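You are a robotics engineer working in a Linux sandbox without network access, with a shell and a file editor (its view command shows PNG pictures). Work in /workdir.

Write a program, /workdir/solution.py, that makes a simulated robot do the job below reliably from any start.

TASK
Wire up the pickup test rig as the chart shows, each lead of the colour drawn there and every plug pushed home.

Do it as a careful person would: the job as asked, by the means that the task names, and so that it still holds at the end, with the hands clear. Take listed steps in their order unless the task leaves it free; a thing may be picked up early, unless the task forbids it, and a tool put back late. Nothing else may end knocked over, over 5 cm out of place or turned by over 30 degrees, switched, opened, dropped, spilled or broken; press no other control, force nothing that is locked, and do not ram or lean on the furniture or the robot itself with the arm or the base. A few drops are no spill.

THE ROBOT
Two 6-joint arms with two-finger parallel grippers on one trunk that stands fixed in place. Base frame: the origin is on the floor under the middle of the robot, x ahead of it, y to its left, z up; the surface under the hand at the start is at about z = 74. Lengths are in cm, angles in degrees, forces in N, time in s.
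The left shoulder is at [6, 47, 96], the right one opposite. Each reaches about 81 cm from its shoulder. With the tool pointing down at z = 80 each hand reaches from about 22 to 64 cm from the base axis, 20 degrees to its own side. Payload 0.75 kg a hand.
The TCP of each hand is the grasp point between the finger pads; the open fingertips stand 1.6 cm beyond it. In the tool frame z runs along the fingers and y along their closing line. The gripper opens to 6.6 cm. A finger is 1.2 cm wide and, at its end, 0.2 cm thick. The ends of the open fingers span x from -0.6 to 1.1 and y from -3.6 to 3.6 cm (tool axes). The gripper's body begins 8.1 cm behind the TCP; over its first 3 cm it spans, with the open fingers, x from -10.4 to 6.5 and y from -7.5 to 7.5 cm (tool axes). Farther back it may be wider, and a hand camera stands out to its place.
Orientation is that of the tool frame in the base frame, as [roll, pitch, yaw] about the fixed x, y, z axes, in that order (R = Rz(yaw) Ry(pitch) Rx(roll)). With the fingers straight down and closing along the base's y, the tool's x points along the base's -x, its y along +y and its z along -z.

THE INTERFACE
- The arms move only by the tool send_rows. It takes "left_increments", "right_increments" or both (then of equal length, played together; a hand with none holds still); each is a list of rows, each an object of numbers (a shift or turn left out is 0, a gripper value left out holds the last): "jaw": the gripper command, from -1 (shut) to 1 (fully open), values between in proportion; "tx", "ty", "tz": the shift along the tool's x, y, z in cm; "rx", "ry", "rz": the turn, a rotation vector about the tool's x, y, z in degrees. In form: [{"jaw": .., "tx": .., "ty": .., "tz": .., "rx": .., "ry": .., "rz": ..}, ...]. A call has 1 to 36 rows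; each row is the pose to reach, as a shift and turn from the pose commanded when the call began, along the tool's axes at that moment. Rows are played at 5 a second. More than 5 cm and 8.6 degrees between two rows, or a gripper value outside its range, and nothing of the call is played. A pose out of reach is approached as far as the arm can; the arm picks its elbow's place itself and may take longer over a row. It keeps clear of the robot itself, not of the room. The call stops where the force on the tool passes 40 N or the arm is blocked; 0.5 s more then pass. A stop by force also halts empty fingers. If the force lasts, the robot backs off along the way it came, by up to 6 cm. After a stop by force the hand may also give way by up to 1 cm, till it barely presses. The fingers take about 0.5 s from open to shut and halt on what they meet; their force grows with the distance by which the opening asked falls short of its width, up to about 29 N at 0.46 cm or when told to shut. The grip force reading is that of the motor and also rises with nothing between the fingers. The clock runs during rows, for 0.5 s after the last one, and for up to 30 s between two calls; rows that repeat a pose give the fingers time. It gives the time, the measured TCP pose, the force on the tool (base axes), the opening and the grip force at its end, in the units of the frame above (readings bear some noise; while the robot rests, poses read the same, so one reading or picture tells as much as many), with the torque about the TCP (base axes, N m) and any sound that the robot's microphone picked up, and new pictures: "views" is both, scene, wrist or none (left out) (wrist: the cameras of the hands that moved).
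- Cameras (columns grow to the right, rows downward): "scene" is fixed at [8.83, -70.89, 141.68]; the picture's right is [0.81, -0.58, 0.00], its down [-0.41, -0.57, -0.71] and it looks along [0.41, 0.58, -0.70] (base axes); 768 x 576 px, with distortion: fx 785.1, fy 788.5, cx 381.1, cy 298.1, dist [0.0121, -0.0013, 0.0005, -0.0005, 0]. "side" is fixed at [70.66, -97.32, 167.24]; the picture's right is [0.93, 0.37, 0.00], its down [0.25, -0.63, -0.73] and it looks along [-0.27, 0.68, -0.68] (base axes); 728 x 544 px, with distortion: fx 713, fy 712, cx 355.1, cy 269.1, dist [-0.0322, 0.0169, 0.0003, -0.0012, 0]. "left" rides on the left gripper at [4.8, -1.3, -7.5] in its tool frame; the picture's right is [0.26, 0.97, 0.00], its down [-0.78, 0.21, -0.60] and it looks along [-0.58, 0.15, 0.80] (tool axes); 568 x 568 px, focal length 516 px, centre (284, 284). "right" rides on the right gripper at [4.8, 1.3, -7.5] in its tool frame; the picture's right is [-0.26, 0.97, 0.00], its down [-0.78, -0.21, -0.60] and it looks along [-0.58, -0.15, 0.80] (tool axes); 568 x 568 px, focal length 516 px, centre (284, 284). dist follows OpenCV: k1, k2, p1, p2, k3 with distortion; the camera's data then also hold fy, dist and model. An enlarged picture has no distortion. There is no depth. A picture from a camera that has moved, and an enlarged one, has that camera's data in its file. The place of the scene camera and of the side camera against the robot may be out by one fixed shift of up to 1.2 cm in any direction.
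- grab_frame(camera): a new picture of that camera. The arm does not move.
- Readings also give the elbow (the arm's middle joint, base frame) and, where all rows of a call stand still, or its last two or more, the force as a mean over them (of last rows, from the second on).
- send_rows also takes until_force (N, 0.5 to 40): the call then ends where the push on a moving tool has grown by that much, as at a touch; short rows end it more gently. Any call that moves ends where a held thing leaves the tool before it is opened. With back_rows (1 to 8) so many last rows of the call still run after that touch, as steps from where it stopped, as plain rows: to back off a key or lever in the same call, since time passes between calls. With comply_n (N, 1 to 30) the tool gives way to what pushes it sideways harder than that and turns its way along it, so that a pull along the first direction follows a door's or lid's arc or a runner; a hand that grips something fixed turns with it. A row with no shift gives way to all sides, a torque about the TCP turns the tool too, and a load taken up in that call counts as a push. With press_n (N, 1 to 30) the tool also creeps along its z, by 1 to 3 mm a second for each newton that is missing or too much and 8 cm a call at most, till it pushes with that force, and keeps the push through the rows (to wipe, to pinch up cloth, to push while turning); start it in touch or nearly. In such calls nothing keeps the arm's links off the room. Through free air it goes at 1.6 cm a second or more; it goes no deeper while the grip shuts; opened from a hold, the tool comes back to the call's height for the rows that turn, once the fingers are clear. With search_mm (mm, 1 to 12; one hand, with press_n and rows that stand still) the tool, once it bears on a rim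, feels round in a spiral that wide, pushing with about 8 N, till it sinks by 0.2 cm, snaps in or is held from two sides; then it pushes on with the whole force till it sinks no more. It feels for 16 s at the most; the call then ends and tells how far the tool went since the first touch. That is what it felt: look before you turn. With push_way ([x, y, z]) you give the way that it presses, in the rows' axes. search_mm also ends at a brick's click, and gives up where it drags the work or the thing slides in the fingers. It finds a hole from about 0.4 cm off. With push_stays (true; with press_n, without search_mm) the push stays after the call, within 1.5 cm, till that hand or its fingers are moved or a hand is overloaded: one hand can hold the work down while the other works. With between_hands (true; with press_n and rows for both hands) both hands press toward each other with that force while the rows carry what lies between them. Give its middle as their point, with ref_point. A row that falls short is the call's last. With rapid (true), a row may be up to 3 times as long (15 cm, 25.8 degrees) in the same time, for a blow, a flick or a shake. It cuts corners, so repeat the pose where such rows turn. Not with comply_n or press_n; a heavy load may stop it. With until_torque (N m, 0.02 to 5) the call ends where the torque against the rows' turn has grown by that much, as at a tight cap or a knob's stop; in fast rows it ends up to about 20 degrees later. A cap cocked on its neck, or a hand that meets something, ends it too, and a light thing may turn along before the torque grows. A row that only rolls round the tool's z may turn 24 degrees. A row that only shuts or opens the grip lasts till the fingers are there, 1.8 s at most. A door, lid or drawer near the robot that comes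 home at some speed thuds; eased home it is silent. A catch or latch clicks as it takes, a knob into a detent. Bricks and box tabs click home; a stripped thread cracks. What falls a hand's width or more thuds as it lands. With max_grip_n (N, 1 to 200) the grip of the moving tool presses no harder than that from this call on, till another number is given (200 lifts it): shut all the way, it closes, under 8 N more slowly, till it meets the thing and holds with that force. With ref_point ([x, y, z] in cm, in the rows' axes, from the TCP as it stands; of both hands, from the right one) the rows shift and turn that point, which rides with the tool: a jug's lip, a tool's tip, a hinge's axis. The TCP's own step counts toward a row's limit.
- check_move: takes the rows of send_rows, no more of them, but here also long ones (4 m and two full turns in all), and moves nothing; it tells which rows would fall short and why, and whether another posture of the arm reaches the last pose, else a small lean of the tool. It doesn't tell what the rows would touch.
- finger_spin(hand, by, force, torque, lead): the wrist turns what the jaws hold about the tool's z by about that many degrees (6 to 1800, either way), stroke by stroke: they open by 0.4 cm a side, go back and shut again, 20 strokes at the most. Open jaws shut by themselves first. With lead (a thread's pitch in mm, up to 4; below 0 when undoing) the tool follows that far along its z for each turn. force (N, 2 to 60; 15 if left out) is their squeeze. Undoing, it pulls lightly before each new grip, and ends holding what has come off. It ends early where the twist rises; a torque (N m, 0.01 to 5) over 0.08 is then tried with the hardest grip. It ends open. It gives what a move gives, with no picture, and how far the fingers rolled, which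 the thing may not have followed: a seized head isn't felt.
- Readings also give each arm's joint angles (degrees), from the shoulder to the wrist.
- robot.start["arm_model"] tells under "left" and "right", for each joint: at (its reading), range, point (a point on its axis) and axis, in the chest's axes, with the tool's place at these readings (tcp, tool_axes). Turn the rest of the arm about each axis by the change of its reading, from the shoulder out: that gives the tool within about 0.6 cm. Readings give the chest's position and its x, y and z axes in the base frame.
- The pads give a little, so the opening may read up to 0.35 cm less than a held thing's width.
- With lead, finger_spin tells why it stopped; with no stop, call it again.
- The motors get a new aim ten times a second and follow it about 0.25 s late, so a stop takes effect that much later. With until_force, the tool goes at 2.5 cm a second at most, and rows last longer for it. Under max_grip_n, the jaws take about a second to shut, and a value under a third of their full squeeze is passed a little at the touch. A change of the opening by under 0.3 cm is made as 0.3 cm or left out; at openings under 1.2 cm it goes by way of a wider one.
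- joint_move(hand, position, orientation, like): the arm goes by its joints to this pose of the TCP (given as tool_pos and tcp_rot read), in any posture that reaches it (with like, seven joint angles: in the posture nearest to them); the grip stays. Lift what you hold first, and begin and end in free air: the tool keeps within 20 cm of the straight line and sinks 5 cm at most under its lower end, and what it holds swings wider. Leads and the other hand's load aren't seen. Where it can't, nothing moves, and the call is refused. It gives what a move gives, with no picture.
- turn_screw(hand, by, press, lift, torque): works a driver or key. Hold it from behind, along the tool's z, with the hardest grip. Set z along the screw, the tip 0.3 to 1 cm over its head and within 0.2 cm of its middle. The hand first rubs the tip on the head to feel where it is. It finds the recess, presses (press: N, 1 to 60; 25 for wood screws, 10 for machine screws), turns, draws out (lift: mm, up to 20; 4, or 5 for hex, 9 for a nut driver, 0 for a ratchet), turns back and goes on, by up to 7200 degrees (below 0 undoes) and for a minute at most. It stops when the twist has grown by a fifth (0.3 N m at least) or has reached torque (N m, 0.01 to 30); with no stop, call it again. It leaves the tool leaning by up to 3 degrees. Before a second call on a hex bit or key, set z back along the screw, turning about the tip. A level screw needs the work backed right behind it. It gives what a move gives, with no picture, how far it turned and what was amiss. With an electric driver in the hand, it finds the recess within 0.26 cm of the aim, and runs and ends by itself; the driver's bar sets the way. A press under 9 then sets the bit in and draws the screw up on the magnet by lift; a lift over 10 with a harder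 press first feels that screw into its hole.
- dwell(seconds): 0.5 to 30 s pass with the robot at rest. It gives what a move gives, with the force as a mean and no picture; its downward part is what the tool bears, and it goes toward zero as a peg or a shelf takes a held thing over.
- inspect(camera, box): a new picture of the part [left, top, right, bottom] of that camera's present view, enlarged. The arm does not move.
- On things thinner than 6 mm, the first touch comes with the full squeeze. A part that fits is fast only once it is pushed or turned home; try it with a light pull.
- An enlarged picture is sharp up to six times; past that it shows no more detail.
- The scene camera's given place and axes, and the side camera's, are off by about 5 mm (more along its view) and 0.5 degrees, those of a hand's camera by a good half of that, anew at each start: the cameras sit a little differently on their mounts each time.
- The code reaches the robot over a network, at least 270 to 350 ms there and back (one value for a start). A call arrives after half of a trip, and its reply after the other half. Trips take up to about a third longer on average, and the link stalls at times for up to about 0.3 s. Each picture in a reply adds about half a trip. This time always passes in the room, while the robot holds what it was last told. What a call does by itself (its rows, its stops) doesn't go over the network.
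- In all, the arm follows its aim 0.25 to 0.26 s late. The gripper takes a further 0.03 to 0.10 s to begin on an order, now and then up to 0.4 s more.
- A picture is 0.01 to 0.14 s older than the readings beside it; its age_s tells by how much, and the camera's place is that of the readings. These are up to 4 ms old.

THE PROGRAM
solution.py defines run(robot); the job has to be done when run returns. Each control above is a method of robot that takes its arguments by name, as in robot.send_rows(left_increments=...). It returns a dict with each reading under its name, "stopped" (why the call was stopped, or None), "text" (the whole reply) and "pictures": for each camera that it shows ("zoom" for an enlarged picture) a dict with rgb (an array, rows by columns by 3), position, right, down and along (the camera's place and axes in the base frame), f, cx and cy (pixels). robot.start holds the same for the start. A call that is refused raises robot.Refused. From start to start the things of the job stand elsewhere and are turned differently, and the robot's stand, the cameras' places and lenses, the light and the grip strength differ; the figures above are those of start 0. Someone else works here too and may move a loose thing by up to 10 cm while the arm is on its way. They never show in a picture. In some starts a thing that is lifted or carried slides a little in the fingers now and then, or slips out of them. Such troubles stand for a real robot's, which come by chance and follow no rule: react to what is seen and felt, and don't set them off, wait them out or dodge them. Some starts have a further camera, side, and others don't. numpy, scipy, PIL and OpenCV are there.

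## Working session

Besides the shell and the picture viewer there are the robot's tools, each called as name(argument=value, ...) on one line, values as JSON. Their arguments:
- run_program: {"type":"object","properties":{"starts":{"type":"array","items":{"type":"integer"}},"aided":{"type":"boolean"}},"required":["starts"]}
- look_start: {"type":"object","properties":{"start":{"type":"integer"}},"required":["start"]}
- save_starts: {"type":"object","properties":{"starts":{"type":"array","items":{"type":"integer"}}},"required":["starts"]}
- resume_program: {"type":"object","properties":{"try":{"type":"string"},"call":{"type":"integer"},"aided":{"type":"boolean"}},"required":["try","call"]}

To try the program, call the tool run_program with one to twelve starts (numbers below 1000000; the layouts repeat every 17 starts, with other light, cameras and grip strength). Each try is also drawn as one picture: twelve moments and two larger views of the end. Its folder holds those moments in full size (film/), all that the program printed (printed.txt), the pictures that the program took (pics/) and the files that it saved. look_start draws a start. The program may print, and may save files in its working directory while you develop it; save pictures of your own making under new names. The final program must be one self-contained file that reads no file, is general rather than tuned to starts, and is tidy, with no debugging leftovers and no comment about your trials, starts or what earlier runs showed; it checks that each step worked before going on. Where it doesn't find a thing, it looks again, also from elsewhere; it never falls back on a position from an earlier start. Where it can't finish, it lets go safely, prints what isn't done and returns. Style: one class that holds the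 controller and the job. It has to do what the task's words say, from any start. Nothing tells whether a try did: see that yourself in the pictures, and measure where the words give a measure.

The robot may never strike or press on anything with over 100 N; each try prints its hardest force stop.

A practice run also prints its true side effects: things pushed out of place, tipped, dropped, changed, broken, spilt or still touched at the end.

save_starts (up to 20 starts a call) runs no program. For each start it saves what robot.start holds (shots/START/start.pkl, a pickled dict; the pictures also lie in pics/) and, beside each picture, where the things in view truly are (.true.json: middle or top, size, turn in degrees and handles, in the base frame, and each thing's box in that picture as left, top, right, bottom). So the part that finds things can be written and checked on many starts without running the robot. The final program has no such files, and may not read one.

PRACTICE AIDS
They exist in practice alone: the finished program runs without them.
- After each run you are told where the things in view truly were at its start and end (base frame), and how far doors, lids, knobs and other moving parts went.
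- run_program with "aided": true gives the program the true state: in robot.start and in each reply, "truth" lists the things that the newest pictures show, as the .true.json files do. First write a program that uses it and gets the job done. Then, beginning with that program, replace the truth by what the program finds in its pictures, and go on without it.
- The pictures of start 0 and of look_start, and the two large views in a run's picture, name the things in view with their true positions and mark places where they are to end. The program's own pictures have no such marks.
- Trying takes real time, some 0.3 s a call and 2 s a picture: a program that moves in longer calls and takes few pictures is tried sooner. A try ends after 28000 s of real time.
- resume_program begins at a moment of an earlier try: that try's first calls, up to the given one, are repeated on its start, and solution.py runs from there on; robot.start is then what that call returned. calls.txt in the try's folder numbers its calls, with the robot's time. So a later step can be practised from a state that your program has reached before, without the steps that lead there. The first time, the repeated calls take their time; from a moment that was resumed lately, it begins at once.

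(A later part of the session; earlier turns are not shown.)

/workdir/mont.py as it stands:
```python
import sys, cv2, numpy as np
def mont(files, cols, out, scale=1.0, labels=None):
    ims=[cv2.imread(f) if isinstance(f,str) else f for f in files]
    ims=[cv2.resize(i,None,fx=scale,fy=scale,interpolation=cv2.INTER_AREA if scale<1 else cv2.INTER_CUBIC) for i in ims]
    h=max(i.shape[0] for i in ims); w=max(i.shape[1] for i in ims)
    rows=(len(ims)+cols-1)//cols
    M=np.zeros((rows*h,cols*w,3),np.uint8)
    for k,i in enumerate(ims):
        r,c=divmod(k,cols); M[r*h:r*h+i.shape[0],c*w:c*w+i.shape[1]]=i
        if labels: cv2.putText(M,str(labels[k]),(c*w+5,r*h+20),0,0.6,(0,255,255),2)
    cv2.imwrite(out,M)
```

```bash
cd /workdir && cat ins.py st.sh && python3 ins.py 027
```

```text
import sys,glob,re
for d in sorted(glob.glob('runs/'+sys.argv[1]+'_start*')):
    cur=None
    for l in open(d+'/say.txt'):
        n=lambda s=l:re.findall(r'-?\d+\.?\d*',s)
        if l.startswith('  approach'):
            if cur: print(cur)
            x=n(); cur=f"{d.split('start')[1]:>3} {l.split()[1]:>3} az{float(x[1]):4.0f} q3 {float(x[5]):3.0f} q5{float(x[7]):4.0f}"
        elif cur is None: continue
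        elif l.startswith('  in hand'): x=n(); cur+=f" v{x[0]} C({x[1]},{x[3]}) th {float(x[7]):.1f}/{float(x[8]):.1f} y{float(x[9]):.1f}"
        elif l.startswith('  hole'): x=n(); cur+=f" lean({x[4]},{x[5]})"
        elif l.startswith('  ref'): x=n(); cur+=f" H({x[4]},{x[5]},{x[6]})"
        elif l.startswith('  try'): x=n(); cur+=f" t{x[4]}"
        elif l.startswith('   push') and 'SL' not in cur: x=n(); cur+=f" |{x[0]+'/' if x[0]!='0' else ''}{x[1]}:{float(x[4]):.2f} F{float(x[5]):.0f},{float(x[6]):.0f},{float(x[7]):.0f}"
        elif 'sleeve' in l: cur+=' SL'
        elif 'snap' in l: cur+='*'
    print(cur)
#!/bin/bash
# st.sh NNN : one line per lead and all failures
for d in runs/$1_start*; do echo "#### $d $(grep -m1 -o 'w 1\.[0-9]* [0-9.]*' $d/say.txt | cut -d' ' -f3)N"; 
awk '/^==/{if(l)print l; l=$2" "$3"-"$4" t"int($7)":"} /^  try/{l=l" t"} /^   push/{l=l" "$2"/"$3} /snap/{l=l"*"} /sleeve/{l=l" SLEEVE"} /FAIL|NO SNAP|thud|stopped in/{l=l"\n      "substr($0,1,150)"\n      "} /^filled/{print l; print $1,$2,$NF; l=""} END{if(l)print l}' $d/say.txt | grep -v '^ *$'; done
  0  sN az -25 q3  87 q5  30 v26 C(0.18,1.21) th 51.2/50.0 y0.0 lean(-0.02,0.01) H(-1.78,0.28,-0.07) t0.01 t0.02 t0.02 t0.02 t0.01 t-0. t0.01 t-0. t0. t0.01
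  0  sN az -25 q3  87 q5  30 v39 C(0.16,1.19) th 51.4/51.2 y-0.2 lean(-0.01,-0.) H(0.07,-0.,-0.05) t-0.35 |7:-0.80 F-1,0,10* |15:-1.40 F-2,4,15
  0  pN az -73 q3  82 q5  32 v46 C(0.16,1.07) th 52.0/50.0 y-0.0 lean(-0.01,0.04) H(0.32,0.03,-0.2) t-0.41 |7:-0.79 F-0,1,12 |15:-0.97 F-2,0,16 |19:-1.26 F-0,-0,19 SL*
  0  sB az  75 q3 118 q5 -34 v62 C(0.35,1.34) th 50.2/49.5 y0.2 lean(-0.01,-0.01) H(0.18,0.04,-0.09) t-0.42 |7:-0.80 F-7,-6,16 |15:-0.89 F-7,-5,21 |19:-0.96 F-7,-6,27 SL*
  0  pB az  63 q3 105 q5  30 v72 C(0.13,1.08) th 50.5/49.7 y-0.2 lean(0.,-0.01) H(0.23,0.03,-0.13) t-0.35 |7:-0.77 F-0,1,9 |15:-0.99 F2,1,15* |19:-1.41 F-0,-0,18
  0  tO az -95 q3  99 q5  32 v85 C(0.17,1.12) th 52.5/51.9 y-0.1 lean(0.,0.01) H(-0.04,0.04,-0.03) t-0.38 |7:-0.83 F-3,3,11* |15:-1.37 F-1,0,17
  0  aI az -92 q3 113 q5 -31 v92 C(0.23,1.17) th 50.6/49.9 y-0.1 lean(-0.,0.01) H(0.1,0.03,-0.1) t-0.41 |7:-0.84 F-4,6,12 |15:-0.98 F-5,9,22* |19:-1.40 F-6,9,25
  0 bat az -80 q3 106 q5  32 v105 C(0.24,1.21) th 48.5/50.5 y0.0 lean(0.,-0.04) H(0.11,-0.04,-0.1) t-0.24 |7:-0.47 F-4,2,12* |15:-0.93 F-0,-1,16
  0  aP az -84 q3 124 q5 -31 v112 C(0.16,1.16) th 49.3/50.1 y0.1 lean(0.,-0.01) H(0.47,-0.18,-0.29) t-0.23 |7:-0.50 F-2,5,16* |15:-0.90 F-2,1,17
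 12  sN az -72 q3  96 q5  33 v24 C(0.11,1.77) th 53.4/49.8 y1.3 lean(0.,0.07) H(0.03,0.08,-0.18) t-0.08 t-0.14 t-0.22 |7:-0.36 F-3,-1,11 |15:-0.42 F8,-6,11 |19:-0.52 F5,-5,16 SL
 12  pN az -61 q3  81 q5  34 v35 C(0.21,0.99) th 50.6/50.2 y-0.4 lean(-0.01,0.01) H(0.24,-0.01,-0.16) t-0.34 |7:-0.84 F-3,1,10* |15:-1.42 F-0,0,15
 12  sB az  78 q3  67 q5  30 v48 C(0.38,1.2) th 53.2/50.5 y-0.2 lean(0.01,-0.04) H(0.04,0.06,-0.02) t-0.29 |7:-0.72 F-7,-7,13 |15:-0.72 F3,3,14 |19:-0.85 F-1,0,20 SL*
 12  pB az  64 q3  51 q5  30 v58 C(0.01,1.03) th 52.2/50.0 y-0.2 lean(-0.01,-0.04) H(0.15,0.01,-0.08) t-0.33 |7:-0.88 F1,1,9 |15:-1.01 F-0,-0,14* |19:-1.45 F1,2,16
 12  tO az -76 q3 117 q5 -33 v71 C(0.16,1.19) th 48.7/49.7 y0.1 lean(0.,-0.01) H(0.01,0.04,-0.09) t-0.43 |7:-0.73 F-6,4,13 |15:-0.82 F-4,2,21 |19:-0.87 F-5,3,25 SL*
 12  aI az -71 q3 127 q5 -35 v81 C(0.2,1.07) th 49.6/50.0 y0.1 lean(0.,-0.01) H(0.17,0.02,-0.11) t-0.7 |7:-0.93 F-10,8,19 |15:-0.98 F-9,6,24 |19:-1.07 F-6,3,26 SL*
 12 bat az -60 q3 112 q5 -32 v97 C(0.2,1.26) th 49.2/50.2 y0.1 lean(0.,-0.02) H(0.14,-0.04,-0.12) t-0.24 |7:-0.44 F-10,4,17 |15:-0.47 F-5,1,19 |19:-0.62 F-1,-0,23 SL*
 12  aP az -61 q3 135 q5 -36 v107 C(0.2,1.11) th 46.7/49.7 y0.6 lean(0.04,-0.04) H(0.25,-0.01,-0.16) t-0.36 |7:-0.51 F-8,6,18 |15:-0.58 F-3,0,22 |19:-0.63 F-2,0,26 SL*
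 15  sN az -68 q3  98 q5  29 v24 C(0.05,1.04) th 49.2/50.4 y0.4 lean(0.01,-0.01) H(-0.1,-0.04,0.) t-0.32 |7:-0.75 F-2,0,9 |15:-0.98 F-2,0,17* |19:-1.38 F-5,3,20
 15  pN az -56 q3  83 q5  30 v31 C(0.07,1.15) th 50.3/50.0 y0.6 lean(0.,0.02) H(0.12,-0.04,-0.08) t-0.35 |7:-0.88 F-7,2,11* |15:-1.42 F-7,2,18
 15  sB az  83 q3  64 q5  35 v44 C(-0.14,1.68) th 50.5/50.5 y2.2 lean(-0.04,-0.) H(0.15,-0.04,-0.03) t-0.31 |7:-0.44 F-5,-5,13 |15:-0.66 F2,2,13 |19:-0.76 F-1,-2,23 SL*
 15  pB az  69 q3  48 q5  34 v54 C(0.02,1.02) th 49.9/49.6 y0.1 lean(-0.,-0.01) H(0.26,-0.04,-0.12) t-0.08 t-0.33 |7:-0.92 F2,-1,10 |15:-1.00 F0,2,13* |19:-1.44 F4,4,16
 15  tO az -77 q3 116 q5 -32 v67 C(0.19,1.16) th 50.4/49.7 y0.2 lean(0.,0.02) H(-0.01,-0.02,-0.02) t-0.36 |7:-0.71 F-6,6,13 |15:-0.82 F-6,4,19 |19:-0.91 F-6,4,25 SL*
 15  aI az -71 q3 125 q5 -35 v77 C(0.06,1.05) th 49.4/50.0 y0.1 lean(0.,-0.01) H(0.1,-0.03,-0.05) t-0.61 |7:-1.16 F-2,-0,10* |15:-1.34 F-7,4,23
 15 bat az -60 q3 110 q5  31 v90 C(0.05,1.15) th 48.8/49.8 y0.0 lean(0.01,-0.01) H(0.07,-0.07,-0.05) t-0.25 |7:-0.49 F-9,5,18 |15:-0.54 F-5,4,23 |19:-0.57 F-6,2,27 SL*
 15  aP az -66 q3 132 q5 -37 v100 C(0.07,1.08) th 47.3/49.7 y0.0 lean(0.02,-0.04) H(0.22,-0.06,-0.11) t-0.38* |7:-0.78 F2,-2,10
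  2  sN az -74 q3  75 q5  34 v26 C(0.5,1.39) th 51.0/51.0 y0.1 lean(0.01,0.) H(-0.06,0.02,-0.08) t-0.38 |7:-0.82 F-2,3,11 |15:-0.97 F-3,3,18* |19:-1.40 F-3,3,21
  2  sB az  72 q3  89 q5  30 v59 C(0.4,1.44) th 49.5/49.5 y0.2 lean(-0.,0.) H(0.16,0.03,-0.09) t-0.39 |7:-0.83 F-5,-3,11 |15:-0.93 F-6,-4,19 |19:-1.00 F-5,-4,23 SL*
  2  pB az  62 q3  71 q5  32 v69 C(0.13,1.05) th 50.1/49.8 y-0.2 lean(-0.,-0.01) H(0.11,-0.01,-0.1) t-0.26 |7:-0.80 F-4,-1,9* |15:-1.40 F2,3,13
  2  tO az -82 q3  95 q5  33 v82 C(0.23,1.16) th 49.9/50.9 y0.1 lean(0.01,-0.02) H(-0.01,0.07,-0.03) t-0.38 |7:-0.73 F1,2,11 |15:-0.84 F-2,-1,16 |19:-0.91 F2,-2,18*
  2  aI az -78 q3 108 q5  33 v89 C(0.26,1.07) th 50.6/50.0 y-0.2 lean(-0.,0.01) H(0.25,0.01,-0.15) t-0.4 |7:-0.74 F-5,7,15 |15:-0.81 F-3,3,20* |19:-1.71 F2,-4,15
  2 bat az -67 q3  94 q5  32 v102 C(0.16,1.16) th 49.6/50.3 y0.1 lean(0.01,-0.01) H(0.12,-0.05,-0.05) t-0.09 t-0.23 |7:-0.35 F-3,1,11 |15:-0.42 F-4,2,18 |19:-0.53 F-2,0,21 SL*
  2  aP az -79 q3 114 q5  38 v112 C(0.22,1.2) th 49.4/49.9 y-0.5 lean(-0.01,-0.01) H(0.5,-0.08,-0.23) t-0.15 t-0.18 |7:-0.42 F-4,2,13 |15:-0.49 F-2,0,18* |19:-1.11 F5,-6,15
  4  sN az -81 q3 104 q5  37 v26 C(0.44,1.34) th 47.6/50.0 y-0.8 lean(-0.,-0.04) H(0.06,0.08,-0.15) t-0.11 t-0.24 |7:-0.71 F-4,4,11 |15:-0.74 F-4,4,20 |19:-0.79 F-4,2,23 SL*
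  4  pN az -63 q3  99 q5  32 v36 C(0.33,1.16) th 52.6/50.0 y-0.1 lean(-0.02,0.04) H(0.77,-0.01,-0.39) t-0.35 |7:-0.69 F-1,-0,9* |15:-1.37 F2,-3,12
  4  sB az  82 q3  99 q5  31 v54 C(0.35,1.41) th 50.0/49.7 y0.0 lean(0.,-0.) H(0.19,0.02,-0.05) t-0.35 |7:-0.83 F-2,-4,13* |15:-1.39 F1,2,15
  4  pB az  72 q3  88 q5  31 v61 C(0.09,0.96) th 48.5/49.8 y-0.0 lean(0.,0.02) H(0.06,0.,-0.04) t-0.3 |7:-0.76 F3,2,6 |15:-0.99 F-2,1,16* |19:-1.42 F2,0,17
  4  tO az -27 q3 119 q5  38 v74 C(0.21,1.25) th 54.9/51.2 y-0.1 lean(-0.06,0.03) H(-0.11,-0.52,-0.08) t-0.3 |7:-0.44 F-2,5,15 |15:-0.46 F5,-4,15 |19:-0.52 F3,-3,20 SL
  4  aI az -27 q3 132 q5 -31 v90 C(-0.27,0.71) th 53.1/50.0 y-0.2 lean(-0.05,0.01) H(0.18,-0.54,-0.21) t-0.08 t-0.3 |7:-0.48 F-2,4,14 |15:-0.70 F2,-2,14 |19:-1.17 F-0,2,16 SL*
  4 bat az -73 q3 119 q5 -30 v106 C(0.27,1.23) th 50.0/50.6 y0.0 lean(-0.01,-0.01) H(0.36,-0.01,-0.21) t-0.01 t-0.26 |7:-0.40 F-7,6,19 |15:-0.44 F-6,3,23 |19:-0.51 F-2,2,27 SL*
  4  aP az -82 q3 137 q5 -35 v121 C(0.26,1.15) th 53.3/50.0 y-0.2 lean(-0.01,0.06) H(0.7,-0.12,-0.38) t-0.06 t-0.2 |7:-0.34 F-3,3,14 |15:-0.40 F-1,-0,20 |19:-0.47 F1,-6,21 SL
  7  sN az -71 q3  98 q5  31 v24 C(0.39,1.22) th 49.3/50.3 y0.4 lean(0.01,-0.01) H(-0.13,-0.01,-0.14) t-0.36 |7:-0.72 F1,0,8 |15:-0.90 F-0,-1,15 |19:-1.00 F-3,1,20*
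  7  sB az  73 q3  65 q5  33 v57 C(0.34,1.68) th 50.8/50.4 y-0.2 lean(0.,-0.) H(0.28,-0.04,-0.13) t-0.38 |7:-0.83 F0,-0,9* |15:-1.36 F-4,-3,16
  7  pB az  59 q3  47 q5  33 v64 C(-0.07,0.92) th 46.9/49.7 y-0.1 lean(0.03,0.04) H(-0.19,-0.02,0.1) t-0.33 |7:-0.73 F-8,-6,12* |15:-1.33 F7,4,10
  7  tO az -80 q3 116 q5 -36 v77 C(0.33,1.34) th 51.2/50.9 y0.4 lean(0.01,0.01) H(0.,0.01,-0.03) t-0.31 |7:-0.81 F-2,1,10* |15:-1.38 F0,-3,11
  7  aI az -65 q3 130 q5 -34 v84 C(0.12,1.09) th 50.2/50.3 y-0.8 lean(-0.01,-0.01) H(0.27,0.01,-0.2) t-0.61 |7:-0.95 F-6,4,17* |15:-1.40 F2,-1,17
  7 bat az -64 q3 110 q5  32 v97 C(0.26,1.33) th 45.2/49.4 y0.2 lean(0.04,-0.06) H(0.07,-0.05,-0.11) t-0.27 |7:-0.54 F-4,1,14* |15:-0.95 F-2,-0,16
  7  aP az -59 q3 136 q5 -37 v104 C(0.25,1.12) th 48.2/50.3 y0.6 lean(0.02,-0.03) H(0.23,-0.06,-0.16) t-0.26 |7:-0.55 F-4,2,14* |15:-0.95 F4,-5,12
```

```bash
cd /workdir && sed -n 1,140p runs/027_start12/say.txt | cut -c1-200; cat sh.py crop.py
```

```text
rig [51.23 8.88] 6
learn left 8 before 2.54 rms 0.2
learn left 11 before 2.0 rms 0.14
learn left 8 before 0.76 rms 0.14
learn left 9 before 0.65 rms 0.14
learn left 10 before 0.14 rms 0.13
learn left 6 before 0.31 rms 0.13
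tips left [0.04 -0.07 -0.02] 0.57
learn right 11 before 2.44 rms 0.04
learn right 8 before 1.52 rms 0.08
learn right 5 before 0.57 rms 0.07
learn right 8 before 0.2 rms 0.08
skip 50 -12
skip 100 -28
tips right [-0.07 -0.03 -0.03] 0.63
== blue sN pN left t 69.4
dump before_sN.pkl after call 19
  [([70.6, 32.87], -121, 0.56), ([67.16, 34.88], -122, 0.52)]
  pick view 16 (35, 10) [([0.03, -0.02, 0. ], 1.0, 0.56)]
  pick view 17 (35, 10) [([0.02, 0., 0. ], 1.0, 0.6)]
30 closed t 94.4 [67.39, 35.84, 76.3] [-165.9, -40.5, -93.0] F [-9.5, -0.8, 3.3] w 1.09 29.9 q [-1.7, 65.5, 0.0, 48.2, 47.3, 62.0, 68.9] None
  held [-0.09 0. 1.61] 49.75
  hanging [18, 19] [([2.73, -0.49, -0.6 ], [-0.04, -0.03, -1. ], 0.57)]
  cord 20 0.75 0.23
  approach sN (29.13, -72.35, 2, [25.54, 40.33, 96.4, 85.7, 33.18, -117.53])
  cord 21 0.70 0.23
  in hand 24 [0.11 0.02 1.77] was [-0.09 0. 1.61] tilt 53.44 49.75 1.28 0.63
  hole [-0.01 -0.02 0.02] 1.31 lean [0. 0.07 -1. ]
  ref 25 stroke err [-0.23 -0.21 0.18] hole [0.03 0.08 -0.18] 1.14
  try [0. 0.] got [0.19 0.1 -0.08]
  try [0. 0.] got [-0.05 -0. -0.14]
  try [0.04 0. ] got [0.1 0.05 -0.22]
   push 0 7 [0.23 -0.02 -0.36] [-3.0, -1.0, 11.1] 1.09
   push 0 15 [0.21 -0.05 -0.42] [7.6, -6.0, 10.8] 1.09
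   push 0 19 [0.21 -0.09 -0.52] [5.2, -5.1, 16.4] 1.09
59 sleeve t 165.6 [51.37, 13.19, 83.3] [178.8, 50.8, 107.8] F [-3.8, 2.7, 2.0] w 0.0 23.4 q [25.5, 36.8, 0.0, 96.4, 81.1, 33.7, -112.7] None
   push 0 8 [-0.34 -0.05 1.87] [-0.9, 1.1, 1.7] 0.0
   push 0 17 [-0.56 -0.23 0.22] [-4.9, 3.3, 10.8] 0.0
   TEXT ['stopped in row 4 (left hand): the force on the tool passed its limit at 46 N (the readings are from after the stop); the commanded pose is now the measured one']
FAIL stopped in row 4 (left hand): the force on the tool passed its limit at 46 N (the readings are from after the stop); the commanded pose is now the measured one call 63 t 171.4 0.04 0.23
dump fail_63.pkl after call 63
  cord 30 0.72 0.23
  hanging [31, 32] [([-0.16, -0.54, -0.22], [-0.03, -0.18, -0.98], 0.48)]
76 took t 194.6 [44.03, 12.49, 91.49] [-169.4, 59.2, 120.6] F [-4.0, 3.0, 1.1] w 1.25 30.0 q [29.0, 19.5, 0.0, 114.2, 97.2, 36.2, -117.6] None
  approach pN (29.70, -60.90, 2, [15.21, 47.4, 81.32, 74.64, 33.96, -103.24])
  in hand 35 [0.21 0.04 0.99] was [0.22 0. 1. ] tilt 50.61 50.17 -0.38 0.59
  hole [0.01 -0.01 0.02] 1.17 lean [-0.01 0.01 -1. ]
  ref 36 stroke err [-0.31 -0.32 0.16] hole [0.24 -0.01 -0.16] 1.21
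  try [0. 0.] got [-0.03 0.01 -0.34]
   push 0 7 [0.02 0.04 -0.84] [-3.4, 0.9, 9.5] 1.21
   TEXT ['heard: snap']
   push 0 15 [-0.03 0.02 -1.42] [-0.2, 0.0, 15.1] 1.17
== green sB pB right t 242.0
dump before_sB.pkl after call 96
  [([62.96, -20.22], 79, 0.61), ([59.06, -19.5 ], 79, 0.61)]
  pick view 40 (0, 0) [([0.1, -0.12, 0. ], 1.0, 0.59)]
  pick view 41 (0, 0) [([-0.02, 0., 0. ], 1.0, 0.58)]
106 closed t 268.2 [63.1, -21.61, 75.45] [-179.1, -39.5, 76.1] F [-5.7, -1.6, 2.6] w 1.09 30.2 q [13.4, 62.1, 0.0, 55.6, 46.0, 52.8, 91.2] None
  held [0.35 -0. 1.18] 50.48
  hanging [42, 43] [([3.44, -2.95, 2.23], [-0.07, -0.06, -1. ], 0.74)]
  cord 44 0.88 0.08
  approach sB (28.85, 77.80, 2, [39.48, 54.03, 67.41, 63.82, 30.44, -84.92])
  cord 45 0.86 0.08
  in hand 48 [0.38 -0.01 1.2 ] was [0.35 -0. 1.18] tilt 53.23 50.48 -0.25 0.72
  hole [0. 0. 0.] 0.08 lean [0.01 -0.04 -1. ]
  ref 49 stroke err [-0.32 -0. 0.02] hole [0.04 0.06 -0.02] 1.87
  try [0. 0.] got [-0.04 -0.06 -0.29]
   push 0 7 [0. 0.01 -0.72] [-7.4, -7.2, 12.6] 1.09
   push 0 15 [0.02 0.02 -0.72] [3.4, 2.8, 14.0] 1.09
   push 0 19 [-0.03 0.05 -0.85] [-1.4, 0.4, 19.7] 1.09
133 sleeve t 333.2 [50.81, 1.72, 83.14] [178.5, 51.1, -105.8] F [-5.5, -4.0, 3.9] w 1.05 29.6 q [39.3, 50.6, 0.0, 68.8, 62.5, 31.6, -82.6] None
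   push 0 8 [0.18 0.01 3.15] [-8.5, -7.8, 12.8] 1.05
   push 0 17 [-0.07 -0.01 2.88] [1.3, 1.9, 12.5] 1.09
   TEXT ['heard: snap']
   push 0 23 [-0.36 0.04 1.63] [-1.8, 0.5, 18.4] 1.09
  cord 53 0.86 0.08
  hanging [54, 55] [([0.47, 0.54, -0.38], [-0.03, 0.01, -1. ], 0.74), ([1.25, 1.12, -0.57], [-0.04, 0., -1. ], 0.45)]
150 took t 364.5 [44.03, 2.23, 91.28] [176.5, 50.5, -114.5] F [-3.7, -4.6, 0.6] w 1.25 30.1 q [46.7, 32.7, 0.0, 85.2, 53.0, 22.5, -63.2] None
  approach pB (29.54, 63.79, 2, [32.17, 61.8, 51.35, 50.45, 29.95, -65.58])
  in hand 58 [0.01 -0.04 1.03] was [0.03 0. 1.05] tilt 52.25 50.02 -0.25 0.71
  hole [-0. -0.03 -0.05] 1.01 lean [-0.01 -0.04 -1. ]
  ref 59 stroke err [-0.23 0. 0.08] hole [0.15 0.01 -0.08] 0.82
  try [0. 0.] got [0. -0.04 -0.33]
   push 0 7 [0. -0.02 -0.88] [0.9, 0.6, 9.0] 1.25
   push 0 15 [0.01 0.02 -1.01] [-0.3, -0.2, 13.9] 1.25
   TEXT ['heard: snap']
   push 0 19 [-0.06 0.02 -1.45] [0.7, 2.2, 16.0] 1.21
== black tO aI left t 400.8
dump before_tO.pkl after call 167
  [([38.44, 36.15], -83, 0.72), ([34.45, 35.66], -82, 0.68)]
  pick view 63 (0, 0) [([-0.02, 0.02, 0. ], 1.0, 0.68)]
  pick view 64 (0, 0) [([0., 0.02, 0. ], 1.0, 0.67)]
178 closed t 428.3 [38.41, 37.17, 75.48] [176.5, -40.2, -79.5] F [-4.4, -1.2, 6.3] w 1.09 29.6 q [-5.6, 31.0, 0.0, 127.8, 66.6, 44.9, 34.9] None
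  held [0.23 0. 1.25] 49.74
  hanging [65, 66] [([2.85, 4.37, 1.81], [-0.1, 0.01, -1. ], 0.76)]
  cord 67 0.90 0.12
  approach tO (28.94, -76.05, 2, [33.62, 31.07, 116.96, -73.02, -32.85, 41.31])
  cord 68 0.86 0.12
  in hand 71 [0.16 -0.01 1.19] was [0.23 0. 1.25] tilt 48.71 49.74 0.12 0.69
  hole [-0. -0.04 0.05] 1.02 lean [0. -0.01 -1. ]
  ref 72 stroke err [-0.38 -0.25 0.09] hole [0.01 0.04 -0.09] 1.00
  try [0. 0.] got [-0.03 0.04 -0.43]
   push 0 7 [0.05 -0.03 -0.73] [-6.3, 4.2, 13.3] 1.09
   push 0 15 [0.05 -0.02 -0.82] [-3.9, 1.5, 21.0] 1.09
   push 0 19 [0.05 -0.03 -0.87] [-5.2, 3.1, 25.1] 1.09
205 sleeve t 491.2 [40.51, 12.16, 83.34] [179.2, 50.0, 105.6] F [-1.5, 0.5, 3.9] w 0.62 29.9 q [33.8, 26.0, 0.0, 117.7, 101.1, 29.8, -131.4] None
   push 0 8 [0.19 0.08 3.29] [-4.8, 3.9, 15.8] 0.62
   TEXT ['heard: snap']
   push 0 17 [-0.04 0.06 2.84] [1.4, -2.5, 17.9] 0.62
  cord 76 0.91 0.12
  hanging [77, 78] [([-0.13, -0.03, 0.12], [-0.07, 0.03, -1. ], 0.79)]
220 took t 520.1 [33.29, 11.72, 91.85] [-174.9, 47.5, 115.7] F [-2.4, 3.5, 0.3] w 1.25 30.0 q [43.4, 5.3, 0.0, 126.7, 79.4, 20.5, -93.6] None
  approach aI (29.21, -70.60, 2, [26.59, 26.97, 126.61, -66.81, -35.38, 32.23])
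  in hand 81 [0.2 0.01 1.07] was [0.13 -0. 1.02] tilt 49.60 50.04 0.12 0.71
  hole [0. 0. 0.] 0.23 lean [0. -0.01 -1. ]
  ref 82 stroke err [-0.48 -0.04 0.11] hole [0.17 0.02 -0.11] 1.00
  try [0. 0.] got [-0.07 0. -0.7 ]
   push 0 7 [0.12 0.04 -0.93] [-9.8, 8.0, 19.4] 1.25
   push 0 15 [0.13 0.02 -0.98] [-8.6, 6.1, 24.3] 1.25
   push 0 19 [0.13 0.01 -1.07] [-6.4, 3.0, 26.3] 1.21
240 sleeve t 559.7 [40.38, 18.16, 83.26] [178.4, 50.4, 110.0] F [-3.9, 3.4, 1.0] w 0.59 30.0 q [27.0, 21.7, 0.0, 127.3, 108.6, 32.2, -142.0] None
   push 0 8 [0.24 0.11 3.41] [-4.1, 2.2, 15.5] 0.59
   push 0 17 [0.07 0.11 3.28] [0.0, -1.7, 16.0] 0.59
   TEXT ['heard: snap']
   push 0 23 [-0.09 0.04 2.88] [-2.1, -2.0, 23.8] 0.59
== red bat aP left t 574.6
dump before_bat.pkl after call 250
  [([50.26, 35.99], -82, 0.65), ([46.3, 35.39], -82, 0.63)]
  pick view 89 (0, 0) [([0.07, 0.02, 0. ], 1.0, 0.63)]
  pick view 90 (0, 0) [([-0.03, 0., 0. ], 1.0, 0.64)]
261 closed t 601.5 [50.25, 37.03, 75.62] [177.9, -40.3, -77.5] F [-5.7, 0.0, 2.9] w 1.09 30.1 q [-3.8, 41.0, 0.0, 101.9, 57.5, 49.9, 54.3] None
  held [0.25 0. 1.31] 50.18
  hanging [91, 92] [([3.34, 4.06, 2.4 ], [-0.07, 0.07, -0.99], 0.74)]
  cord 93 0.88 0.08
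  approach bat (29.73, -59.52, 2, [17.73, 33.41, 111.68, -77.03, -31.84, 46.66])
  cord 94 0.87 0.08
  in hand 97 [0.2 -0.01 1.26] was [0.25 0. 1.31] tilt 49.24 50.18 0.12 0.59
  hole [0.01 -0.02 0.04] 1.15 lean [0. -0.02 -1. ]
  ref 98 stroke err [-0.32 -0.16 0.12] hole [0.14 -0.04 -0.12] 1.10
  try [0. 0.] got [-0.03 0.08 -0.24]
import sys,glob
from mont import mont
run=sys.argv[1]; run=glob.glob('runs/'+run+'*')[0] if not '/' in run else run
kind=sys.argv[2]; cols=int(sys.argv[3]); sc=float(sys.argv[4])
fs=sorted(glob.glob(f'{run}/{kind}/*.png'))
if len(sys.argv)>5:
    ns=[]
    for a in sys.argv[5].split(','):
        ns+=list(range(int(a.split('-')[0]),int(a.split('-')[-1])+1))
    fs=[f'{run}/{kind}/{n:03d}.png' for n in ns]
mont(fs,cols,'view/a.png',sc,[f[-7:-4] for f in fs])
import sys,cv2,numpy as np
# crop.py run list x0,y0,x1,y1 scale cols
run=sys.argv[1]; ns=[]
for a in sys.argv[2].split(','): ns+=list(range(int(a.split('-')[0]),int(a.split('-')[-1])+1))
x0,y0,x1,y1=map(int,sys.argv[3].split(',')); sc=float(sys.argv[4]); cols=int(sys.argv[5]); ims=[]
for n in ns:
    im=cv2.resize(cv2.imread(f'{run}/views/{n:03d}.png')[y0:y1,x0:x1],None,fx=sc,fy=sc,interpolation=cv2.INTER_CUBIC); im=(255*(im/255.)**.8).astype(np.uint8); cv2.putText(im,str(n),(4,20),0,.7,(0,255,255),2); ims.append(im)
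while len(ims)%cols: ims.append(ims[0]*0)
cv2.imwrite('view/a.png',np.vstack([np.hstack(ims[i:i+cols]) for i in range(0,len(ims),cols)]))
```

View /workdir/start0/pics/000_side.png

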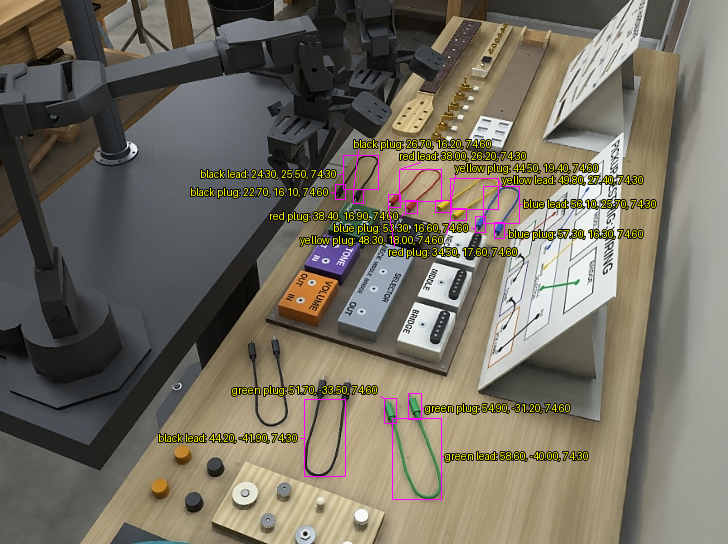

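```bash
cd /workdir && for n in 0 7 2 12 15 4; do echo "## $n"; grep -E "pick view|closed|held|in hand" runs/027_start$n/say.txt | cut -c1-170 | awk '/pick view/{pv=$0} /closed/{print pv; print $0; f=1} /held/{print} /in hand/{if(f)print; f=0}'; done
```

```text
## 0
  pick view 19 (0, 0) [([-0.02, 0., 0. ], 1.0, 0.63)]
32 closed t 103.7 [54.08, 17.94, 76.23] [175.8, -42.9, -90.4] F [-7.0, 1.4, 3.2] w 1.09 28.9 q [17.3, 54.4, 0.0, 72.1, 52.7, 57.5, 73.9] None
  held [0.2 0. 1.24] 50.00
  in hand 26 [0.18 0.02 1.21] was [0.2 0. 1.24] tilt 51.19 50.00 0.00 0.59
  pick view 55 (0, 0) [([0., 0., 0.], 1.0, 0.61)]
142 closed t 368.0 [55.7, -32.17, 75.3] [179.1, -40.0, 126.9] F [-6.2, -0.6, 3.0] w 1.1 29.0 q [4.4, 66.3, 0.0, 47.3, 33.5, 89.9, 50.5] None
  held [0.26 0. 1.26] 49.52
  in hand 62 [0.35 -0.04 1.34] was [0.26 0. 1.26] tilt 50.21 49.52 0.25 0.73
  pick view 78 (0, 0) [([0., -0.02, 0. ], 1.0, 0.68)]
210 closed t 523.8 [27.72, 17.46, 75.91] [175.1, -39.8, -81.6] F [-3.7, 4.0, 6.2] w 1.08 29.2 q [37.7, 27.0, 0.0, 136.9, 108.9, 32.1, 29.9] None
  held [0.26 0. 1.2 ] 51.86
  in hand 85 [0.17 -0.01 1.12] was [0.26 0. 1.2 ] tilt 52.55 51.86 -0.12 0.73
  pick view 98 (0, 0) [([-0.02, 0., 0. ], 1.0, 0.63)]
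266 closed t 667.0 [39.57, 17.99, 76.07] [175.1, -41.9, -93.6] F [-4.8, 1.6, 4.1] w 1.08 29.1 q [23.7, 37.8, 0.0, 109.2, 66.8, 45.4, 53.7] None
  held [0.32 0. 1.28] 50.51
  in hand 105 [0.24 0. 1.21] was [0.32 0. 1.28] tilt 48.45 50.51 0.0 0.64
## 7
  pick view 17 (5, 0) [([-0.02, 0.03, 0. ], 1.0, 0.63)]
29 closed t 90.0 [66.03, 35.62, 75.7] [-177.7, -40.7, -81.5] F [-10.3, -0.6, 1.8] w 1.1 25.1 q [-1.4, 65.9, 0.0, 47.7, 44.9, 65.5, 78.9] None
  held [0.35 0. 1.19] 50.31
  in hand 24 [0.39 -0.01 1.22] was [0.35 0. 1.19] tilt 49.28 50.31 0.38 0.62
  pick view 50 (-35, -5) [([0.05, 0., 0. ], 1.0, 0.62)]
106 closed t 249.2 [64.18, -15.09, 75.2] [178.6, -37.4, 70.6] F [-9.3, -3.4, 2.7] w 1.1 25.1 q [21.0, 66.3, 0.0, 46.5, 37.9, 46.6, 109.3] None
  held [0.04 -0. 1.43] 50.44
  in hand 57 [0.34 -0.04 1.68] was [0.04 -0. 1.43] tilt 50.79 50.44 -0.25 0.70
  pick view 70 (0, 0) [([0., 0.02, 0. ], 1.0, 0.68)]
164 closed t 388.2 [36.98, 37.81, 75.19] [178.7, -37.8, -64.2] F [-4.2, 2.5, 9.2] w 1.12 25.5 q [-4.4, 26.8, 0.0, 139.1, 90.5, 35.4, 24.9] None
  held [0.31 0. 1.32] 50.90
  in hand 77 [0.33 -0.01 1.34] was [0.31 0. 1.32] tilt 51.25 50.90 0.38 0.71
  pick view 90 (0, 0) [([0., 0.02, 0. ], 1.0, 0.64)]
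220 closed t 520.1 [51.31, 34.18, 75.52] [-177.8, -40.4, -106.8] F [-6.2, 0.1, 2.0] w 1.1 24.8 q [0.3, 48.8, 0.0, 84.5, 43.9, 65.6, 48.5] None
  held [0.31 0. 1.36] 49.35
  in hand 97 [0.26 -0.02 1.33] was [0.31 0. 1.36] tilt 45.24 49.35 0.25 0.57
## 2
  pick view 19 (30, 0) [([-0.05, 0., 0. ], 1.0, 0.62)]
32 closed t 105.1 [67.43, 23.39, 75.41] [177.7, -38.3, -57.9] F [0.4, 0.0, 1.7] w 1.09 28.5 q [12.9, 64.6, 0.0, 49.9, 40.6, 45.8, 110.2] None
  held [0.33 0. 1.25] 50.96
  in hand 26 [0.5 -0.01 1.39] was [0.33 0. 1.25] tilt 50.96 50.96 0.12 0.61
  pick view 52 (0, 0) [([0., -0.01, 0. ], 1.0, 0.6)]
110 closed t 265.8 [58.31, -29.2, 74.85] [-177.9, -38.1, 99.9] F [-8.0, -1.4, 3.3] w 1.09 28.6 q [6.0, 61.5, 0.0, 57.4, 40.2, 71.9, 68.6] None
  held [0.26 -0. 1.33] 49.47
  in hand 59 [0.4 -0.07 1.44] was [0.26 -0. 1.33] tilt 49.47 49.47 0.25 0.70
  pick view 75 (0, 0) [([0., 0.02, 0. ], 1.0, 0.66)]
178 closed t 420.2 [37.55, 23.11, 76.19] [177.4, -41.8, -88.6] F [-3.9, 1.8, 6.6] w 1.09 28.4 q [18.2, 32.2, 0.0, 122.5, 76.6, 41.4, 41.2] None
  held [0.32 0. 1.24] 50.92
  in hand 82 [0.23 -0.03 1.16] was [0.32 0. 1.24] tilt 49.89 50.92 0.12 0.73
  pick view 95 (0, 0) [([0., 0.03, 0. ], 1.0, 0.64)]
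236 closed t 559.4 [50.07, 22.2, 76.12] [177.8, -42.0, -96.5] F [-5.8, 1.1, 3.5] w 1.09 29.0 q [14.1, 47.7, 0.0, 86.3, 53.2, 56.5, 61.7] None
  held [0.24 0. 1.23] 50.26
  in hand 102 [0.16 -0.04 1.16] was [0.24 0. 1.23] tilt 49.57 50.26 0.12 0.57
## 12
  pick view 17 (35, 10) [([0.02, 0., 0. ], 1.0, 0.6)]
30 closed t 94.4 [67.39, 35.84, 76.3] [-165.9, -40.5, -93.0] F [-9.5, -0.8, 3.3] w 1.09 29.9 q [-1.7, 65.5, 0.0, 48.2, 47.3, 62.0, 68.9] None
  held [-0.09 0. 1.61] 49.75
  in hand 24 [0.11 0.02 1.77] was [-0.09 0. 1.61] tilt 53.44 49.75 1.28 0.63
  pick view 41 (0, 0) [([-0.02, 0., 0. ], 1.0, 0.58)]
106 closed t 268.2 [63.1, -21.61, 75.45] [-179.1, -39.5, 76.1] F [-5.7, -1.6, 2.6] w 1.09 30.2 q [13.4, 62.1, 0.0, 55.6, 46.0, 52.8, 91.2] None
  held [0.35 -0. 1.18] 50.48
  in hand 48 [0.38 -0.01 1.2 ] was [0.35 -0. 1.18] tilt 53.23 50.48 -0.25 0.72
  pick view 64 (0, 0) [([0., 0.02, 0. ], 1.0, 0.67)]
178 closed t 428.3 [38.41, 37.17, 75.48] [176.5, -40.2, -79.5] F [-4.4, -1.2, 6.3] w 1.09 29.6 q [-5.6, 31.0, 0.0, 127.8, 66.6, 44.9, 34.9] None
  held [0.23 0. 1.25] 49.74
  in hand 71 [0.16 -0.01 1.19] was [0.23 0. 1.25] tilt 48.71 49.74 0.12 0.69
  pick view 90 (0, 0) [([-0.03, 0., 0. ], 1.0, 0.64)]
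261 closed t 601.5 [50.25, 37.03, 75.62] [177.9, -40.3, -77.5] F [-5.7, 0.0, 2.9] w 1.09 30.1 q [-3.8, 41.0, 0.0, 101.9, 57.5, 49.9, 54.3] None
  held [0.25 0. 1.31] 50.18
  in hand 97 [0.2 -0.01 1.26] was [0.25 0. 1.31] tilt 49.24 50.18 0.12 0.59
## 15
  pick view 17 (5, 0) [([0.02, -0.01, 0. ], 1.0, 0.63)]
30 closed t 90.3 [68.05, 33.41, 74.99] [178.4, -37.5, -62.5] F [-11.0, 0.7, 3.8] w 1.07 33.2 q [2.5, 65.0, 0.0, 49.5, 41.8, 54.3, 97.6] None
  held [0.25 0. 1.2 ] 50.41
  in hand 24 [0.05 -0.02 1.04] was [0.25 0. 1.2 ] tilt 49.21 50.41 0.38 0.56
  pick view 37 (0, 0) [([0.03, -0.03, 0. ], 1.0, 0.6)]
88 closed t 222.4 [60.72, -17.47, 75.79] [177.5, -37.6, 81.5] F [-7.7, -2.2, 1.9] w 1.05 33.3 q [18.7, 59.1, 0.0, 60.3, 44.4, 48.3, 91.2] None
  held [-0.22 -0. 1.61] 50.47
  in hand 44 [-0.14 0.04 1.68] was [-0.22 -0. 1.61] tilt 50.47 50.47 2.19 0.63
  pick view 60 (0, 0) [([0., 0.02, 0. ], 1.0, 0.66)]
159 closed t 373.3 [37.31, 34.07, 75.16] [174.2, -38.8, -90.8] F [-4.7, 2.1, 9.7] w 1.07 32.6 q [0.9, 32.7, 0.0, 123.1, 56.8, 48.2, 39.9] None
  held [0.36 0. 1.3 ] 49.73
  in hand 67 [0.19 0.02 1.16] was [0.36 0. 1.3 ] tilt 50.42 49.73 0.25 0.71
  pick view 83 (0, 0) [([0.07, 0., 0. ], 1.0, 0.62)]
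228 closed t 515.3 [48.38, 32.3, 75.11] [175.8, -38.3, -95.7] F [-3.0, 0.4, 2.8] w 1.09 32.9 q [3.3, 44.5, 0.0, 94.0, 46.0, 58.7, 55.3] None
  held [0.22 0. 1.29] 49.76
  in hand 90 [0.05 0.03 1.15] was [0.22 0. 1.29] tilt 48.82 49.76 0.0 0.61
## 4
  pick view 19 (0, 0) [([0.02, -0.03, 0. ], 1.0, 0.61)]
32 closed t 99.1 [56.35, 31.55, 76.72] [177.0, -44.6, -94.5] F [-4.8, 1.2, 1.9] w 1.08 33.4 q [1.7, 55.1, 0.0, 70.1, 47.9, 70.1, 62.5] None
  held [0.4 0. 1.3] 49.95
  in hand 26 [0.44 -0.02 1.34] was [0.4 0. 1.3] tilt 47.63 49.95 -0.77 0.63
  pick view 42 (0, 0) [([-0.03, 0.02, 0. ], 1.0, 0.62)]
103 closed t 254.3 [49.65, -20.95, 75.59] [-175.1, -40.8, 97.6] F [-5.0, -1.2, 2.6] w 1.08 33.1 q [15.9, 49.7, 0.0, 82.6, 50.0, 59.1, 65.2] None
  held [0.21 -0. 1.29] 49.70
  in hand 54 [0.35 -0.02 1.41] was [0.21 -0. 1.29] tilt 50.05 49.70 0.0 0.71
  pick view 67 (0, 0) [([0.08, 0., 0. ], 1.0, 0.68)]
176 closed t 431.6 [29.77, 25.26, 76.76] [176.3, -43.4, -78.4] F [-0.3, 0.0, 1.3] w 1.08 33.4 q [19.9, 24.9, 0.0, 144.3, 104.7, 39.7, 19.1] None
  held [0.23 0. 1.27] 51.23
  in hand 74 [0.21 -0.05 1.25] was [0.23 0. 1.27] tilt 54.91 51.23 -0.12 0.75
  pick view 99 (0, 0) [([0.05, -0.04, 0. ], 1.0, 0.64)]
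274 closed t 639.2 [39.56, 25.66, 76.71] [175.8, -43.9, -80.8] F [-2.1, 0.3, 1.5] w 1.08 33.2 q [12.9, 32.0, 0.0, 123.0, 79.1, 42.9, 40.9] None
  held [0.26 0. 1.21] 50.64
  in hand 106 [0.27 0. 1.23] was [0.26 0. 1.21] tilt 50.04 50.64 0.0 0.63
```

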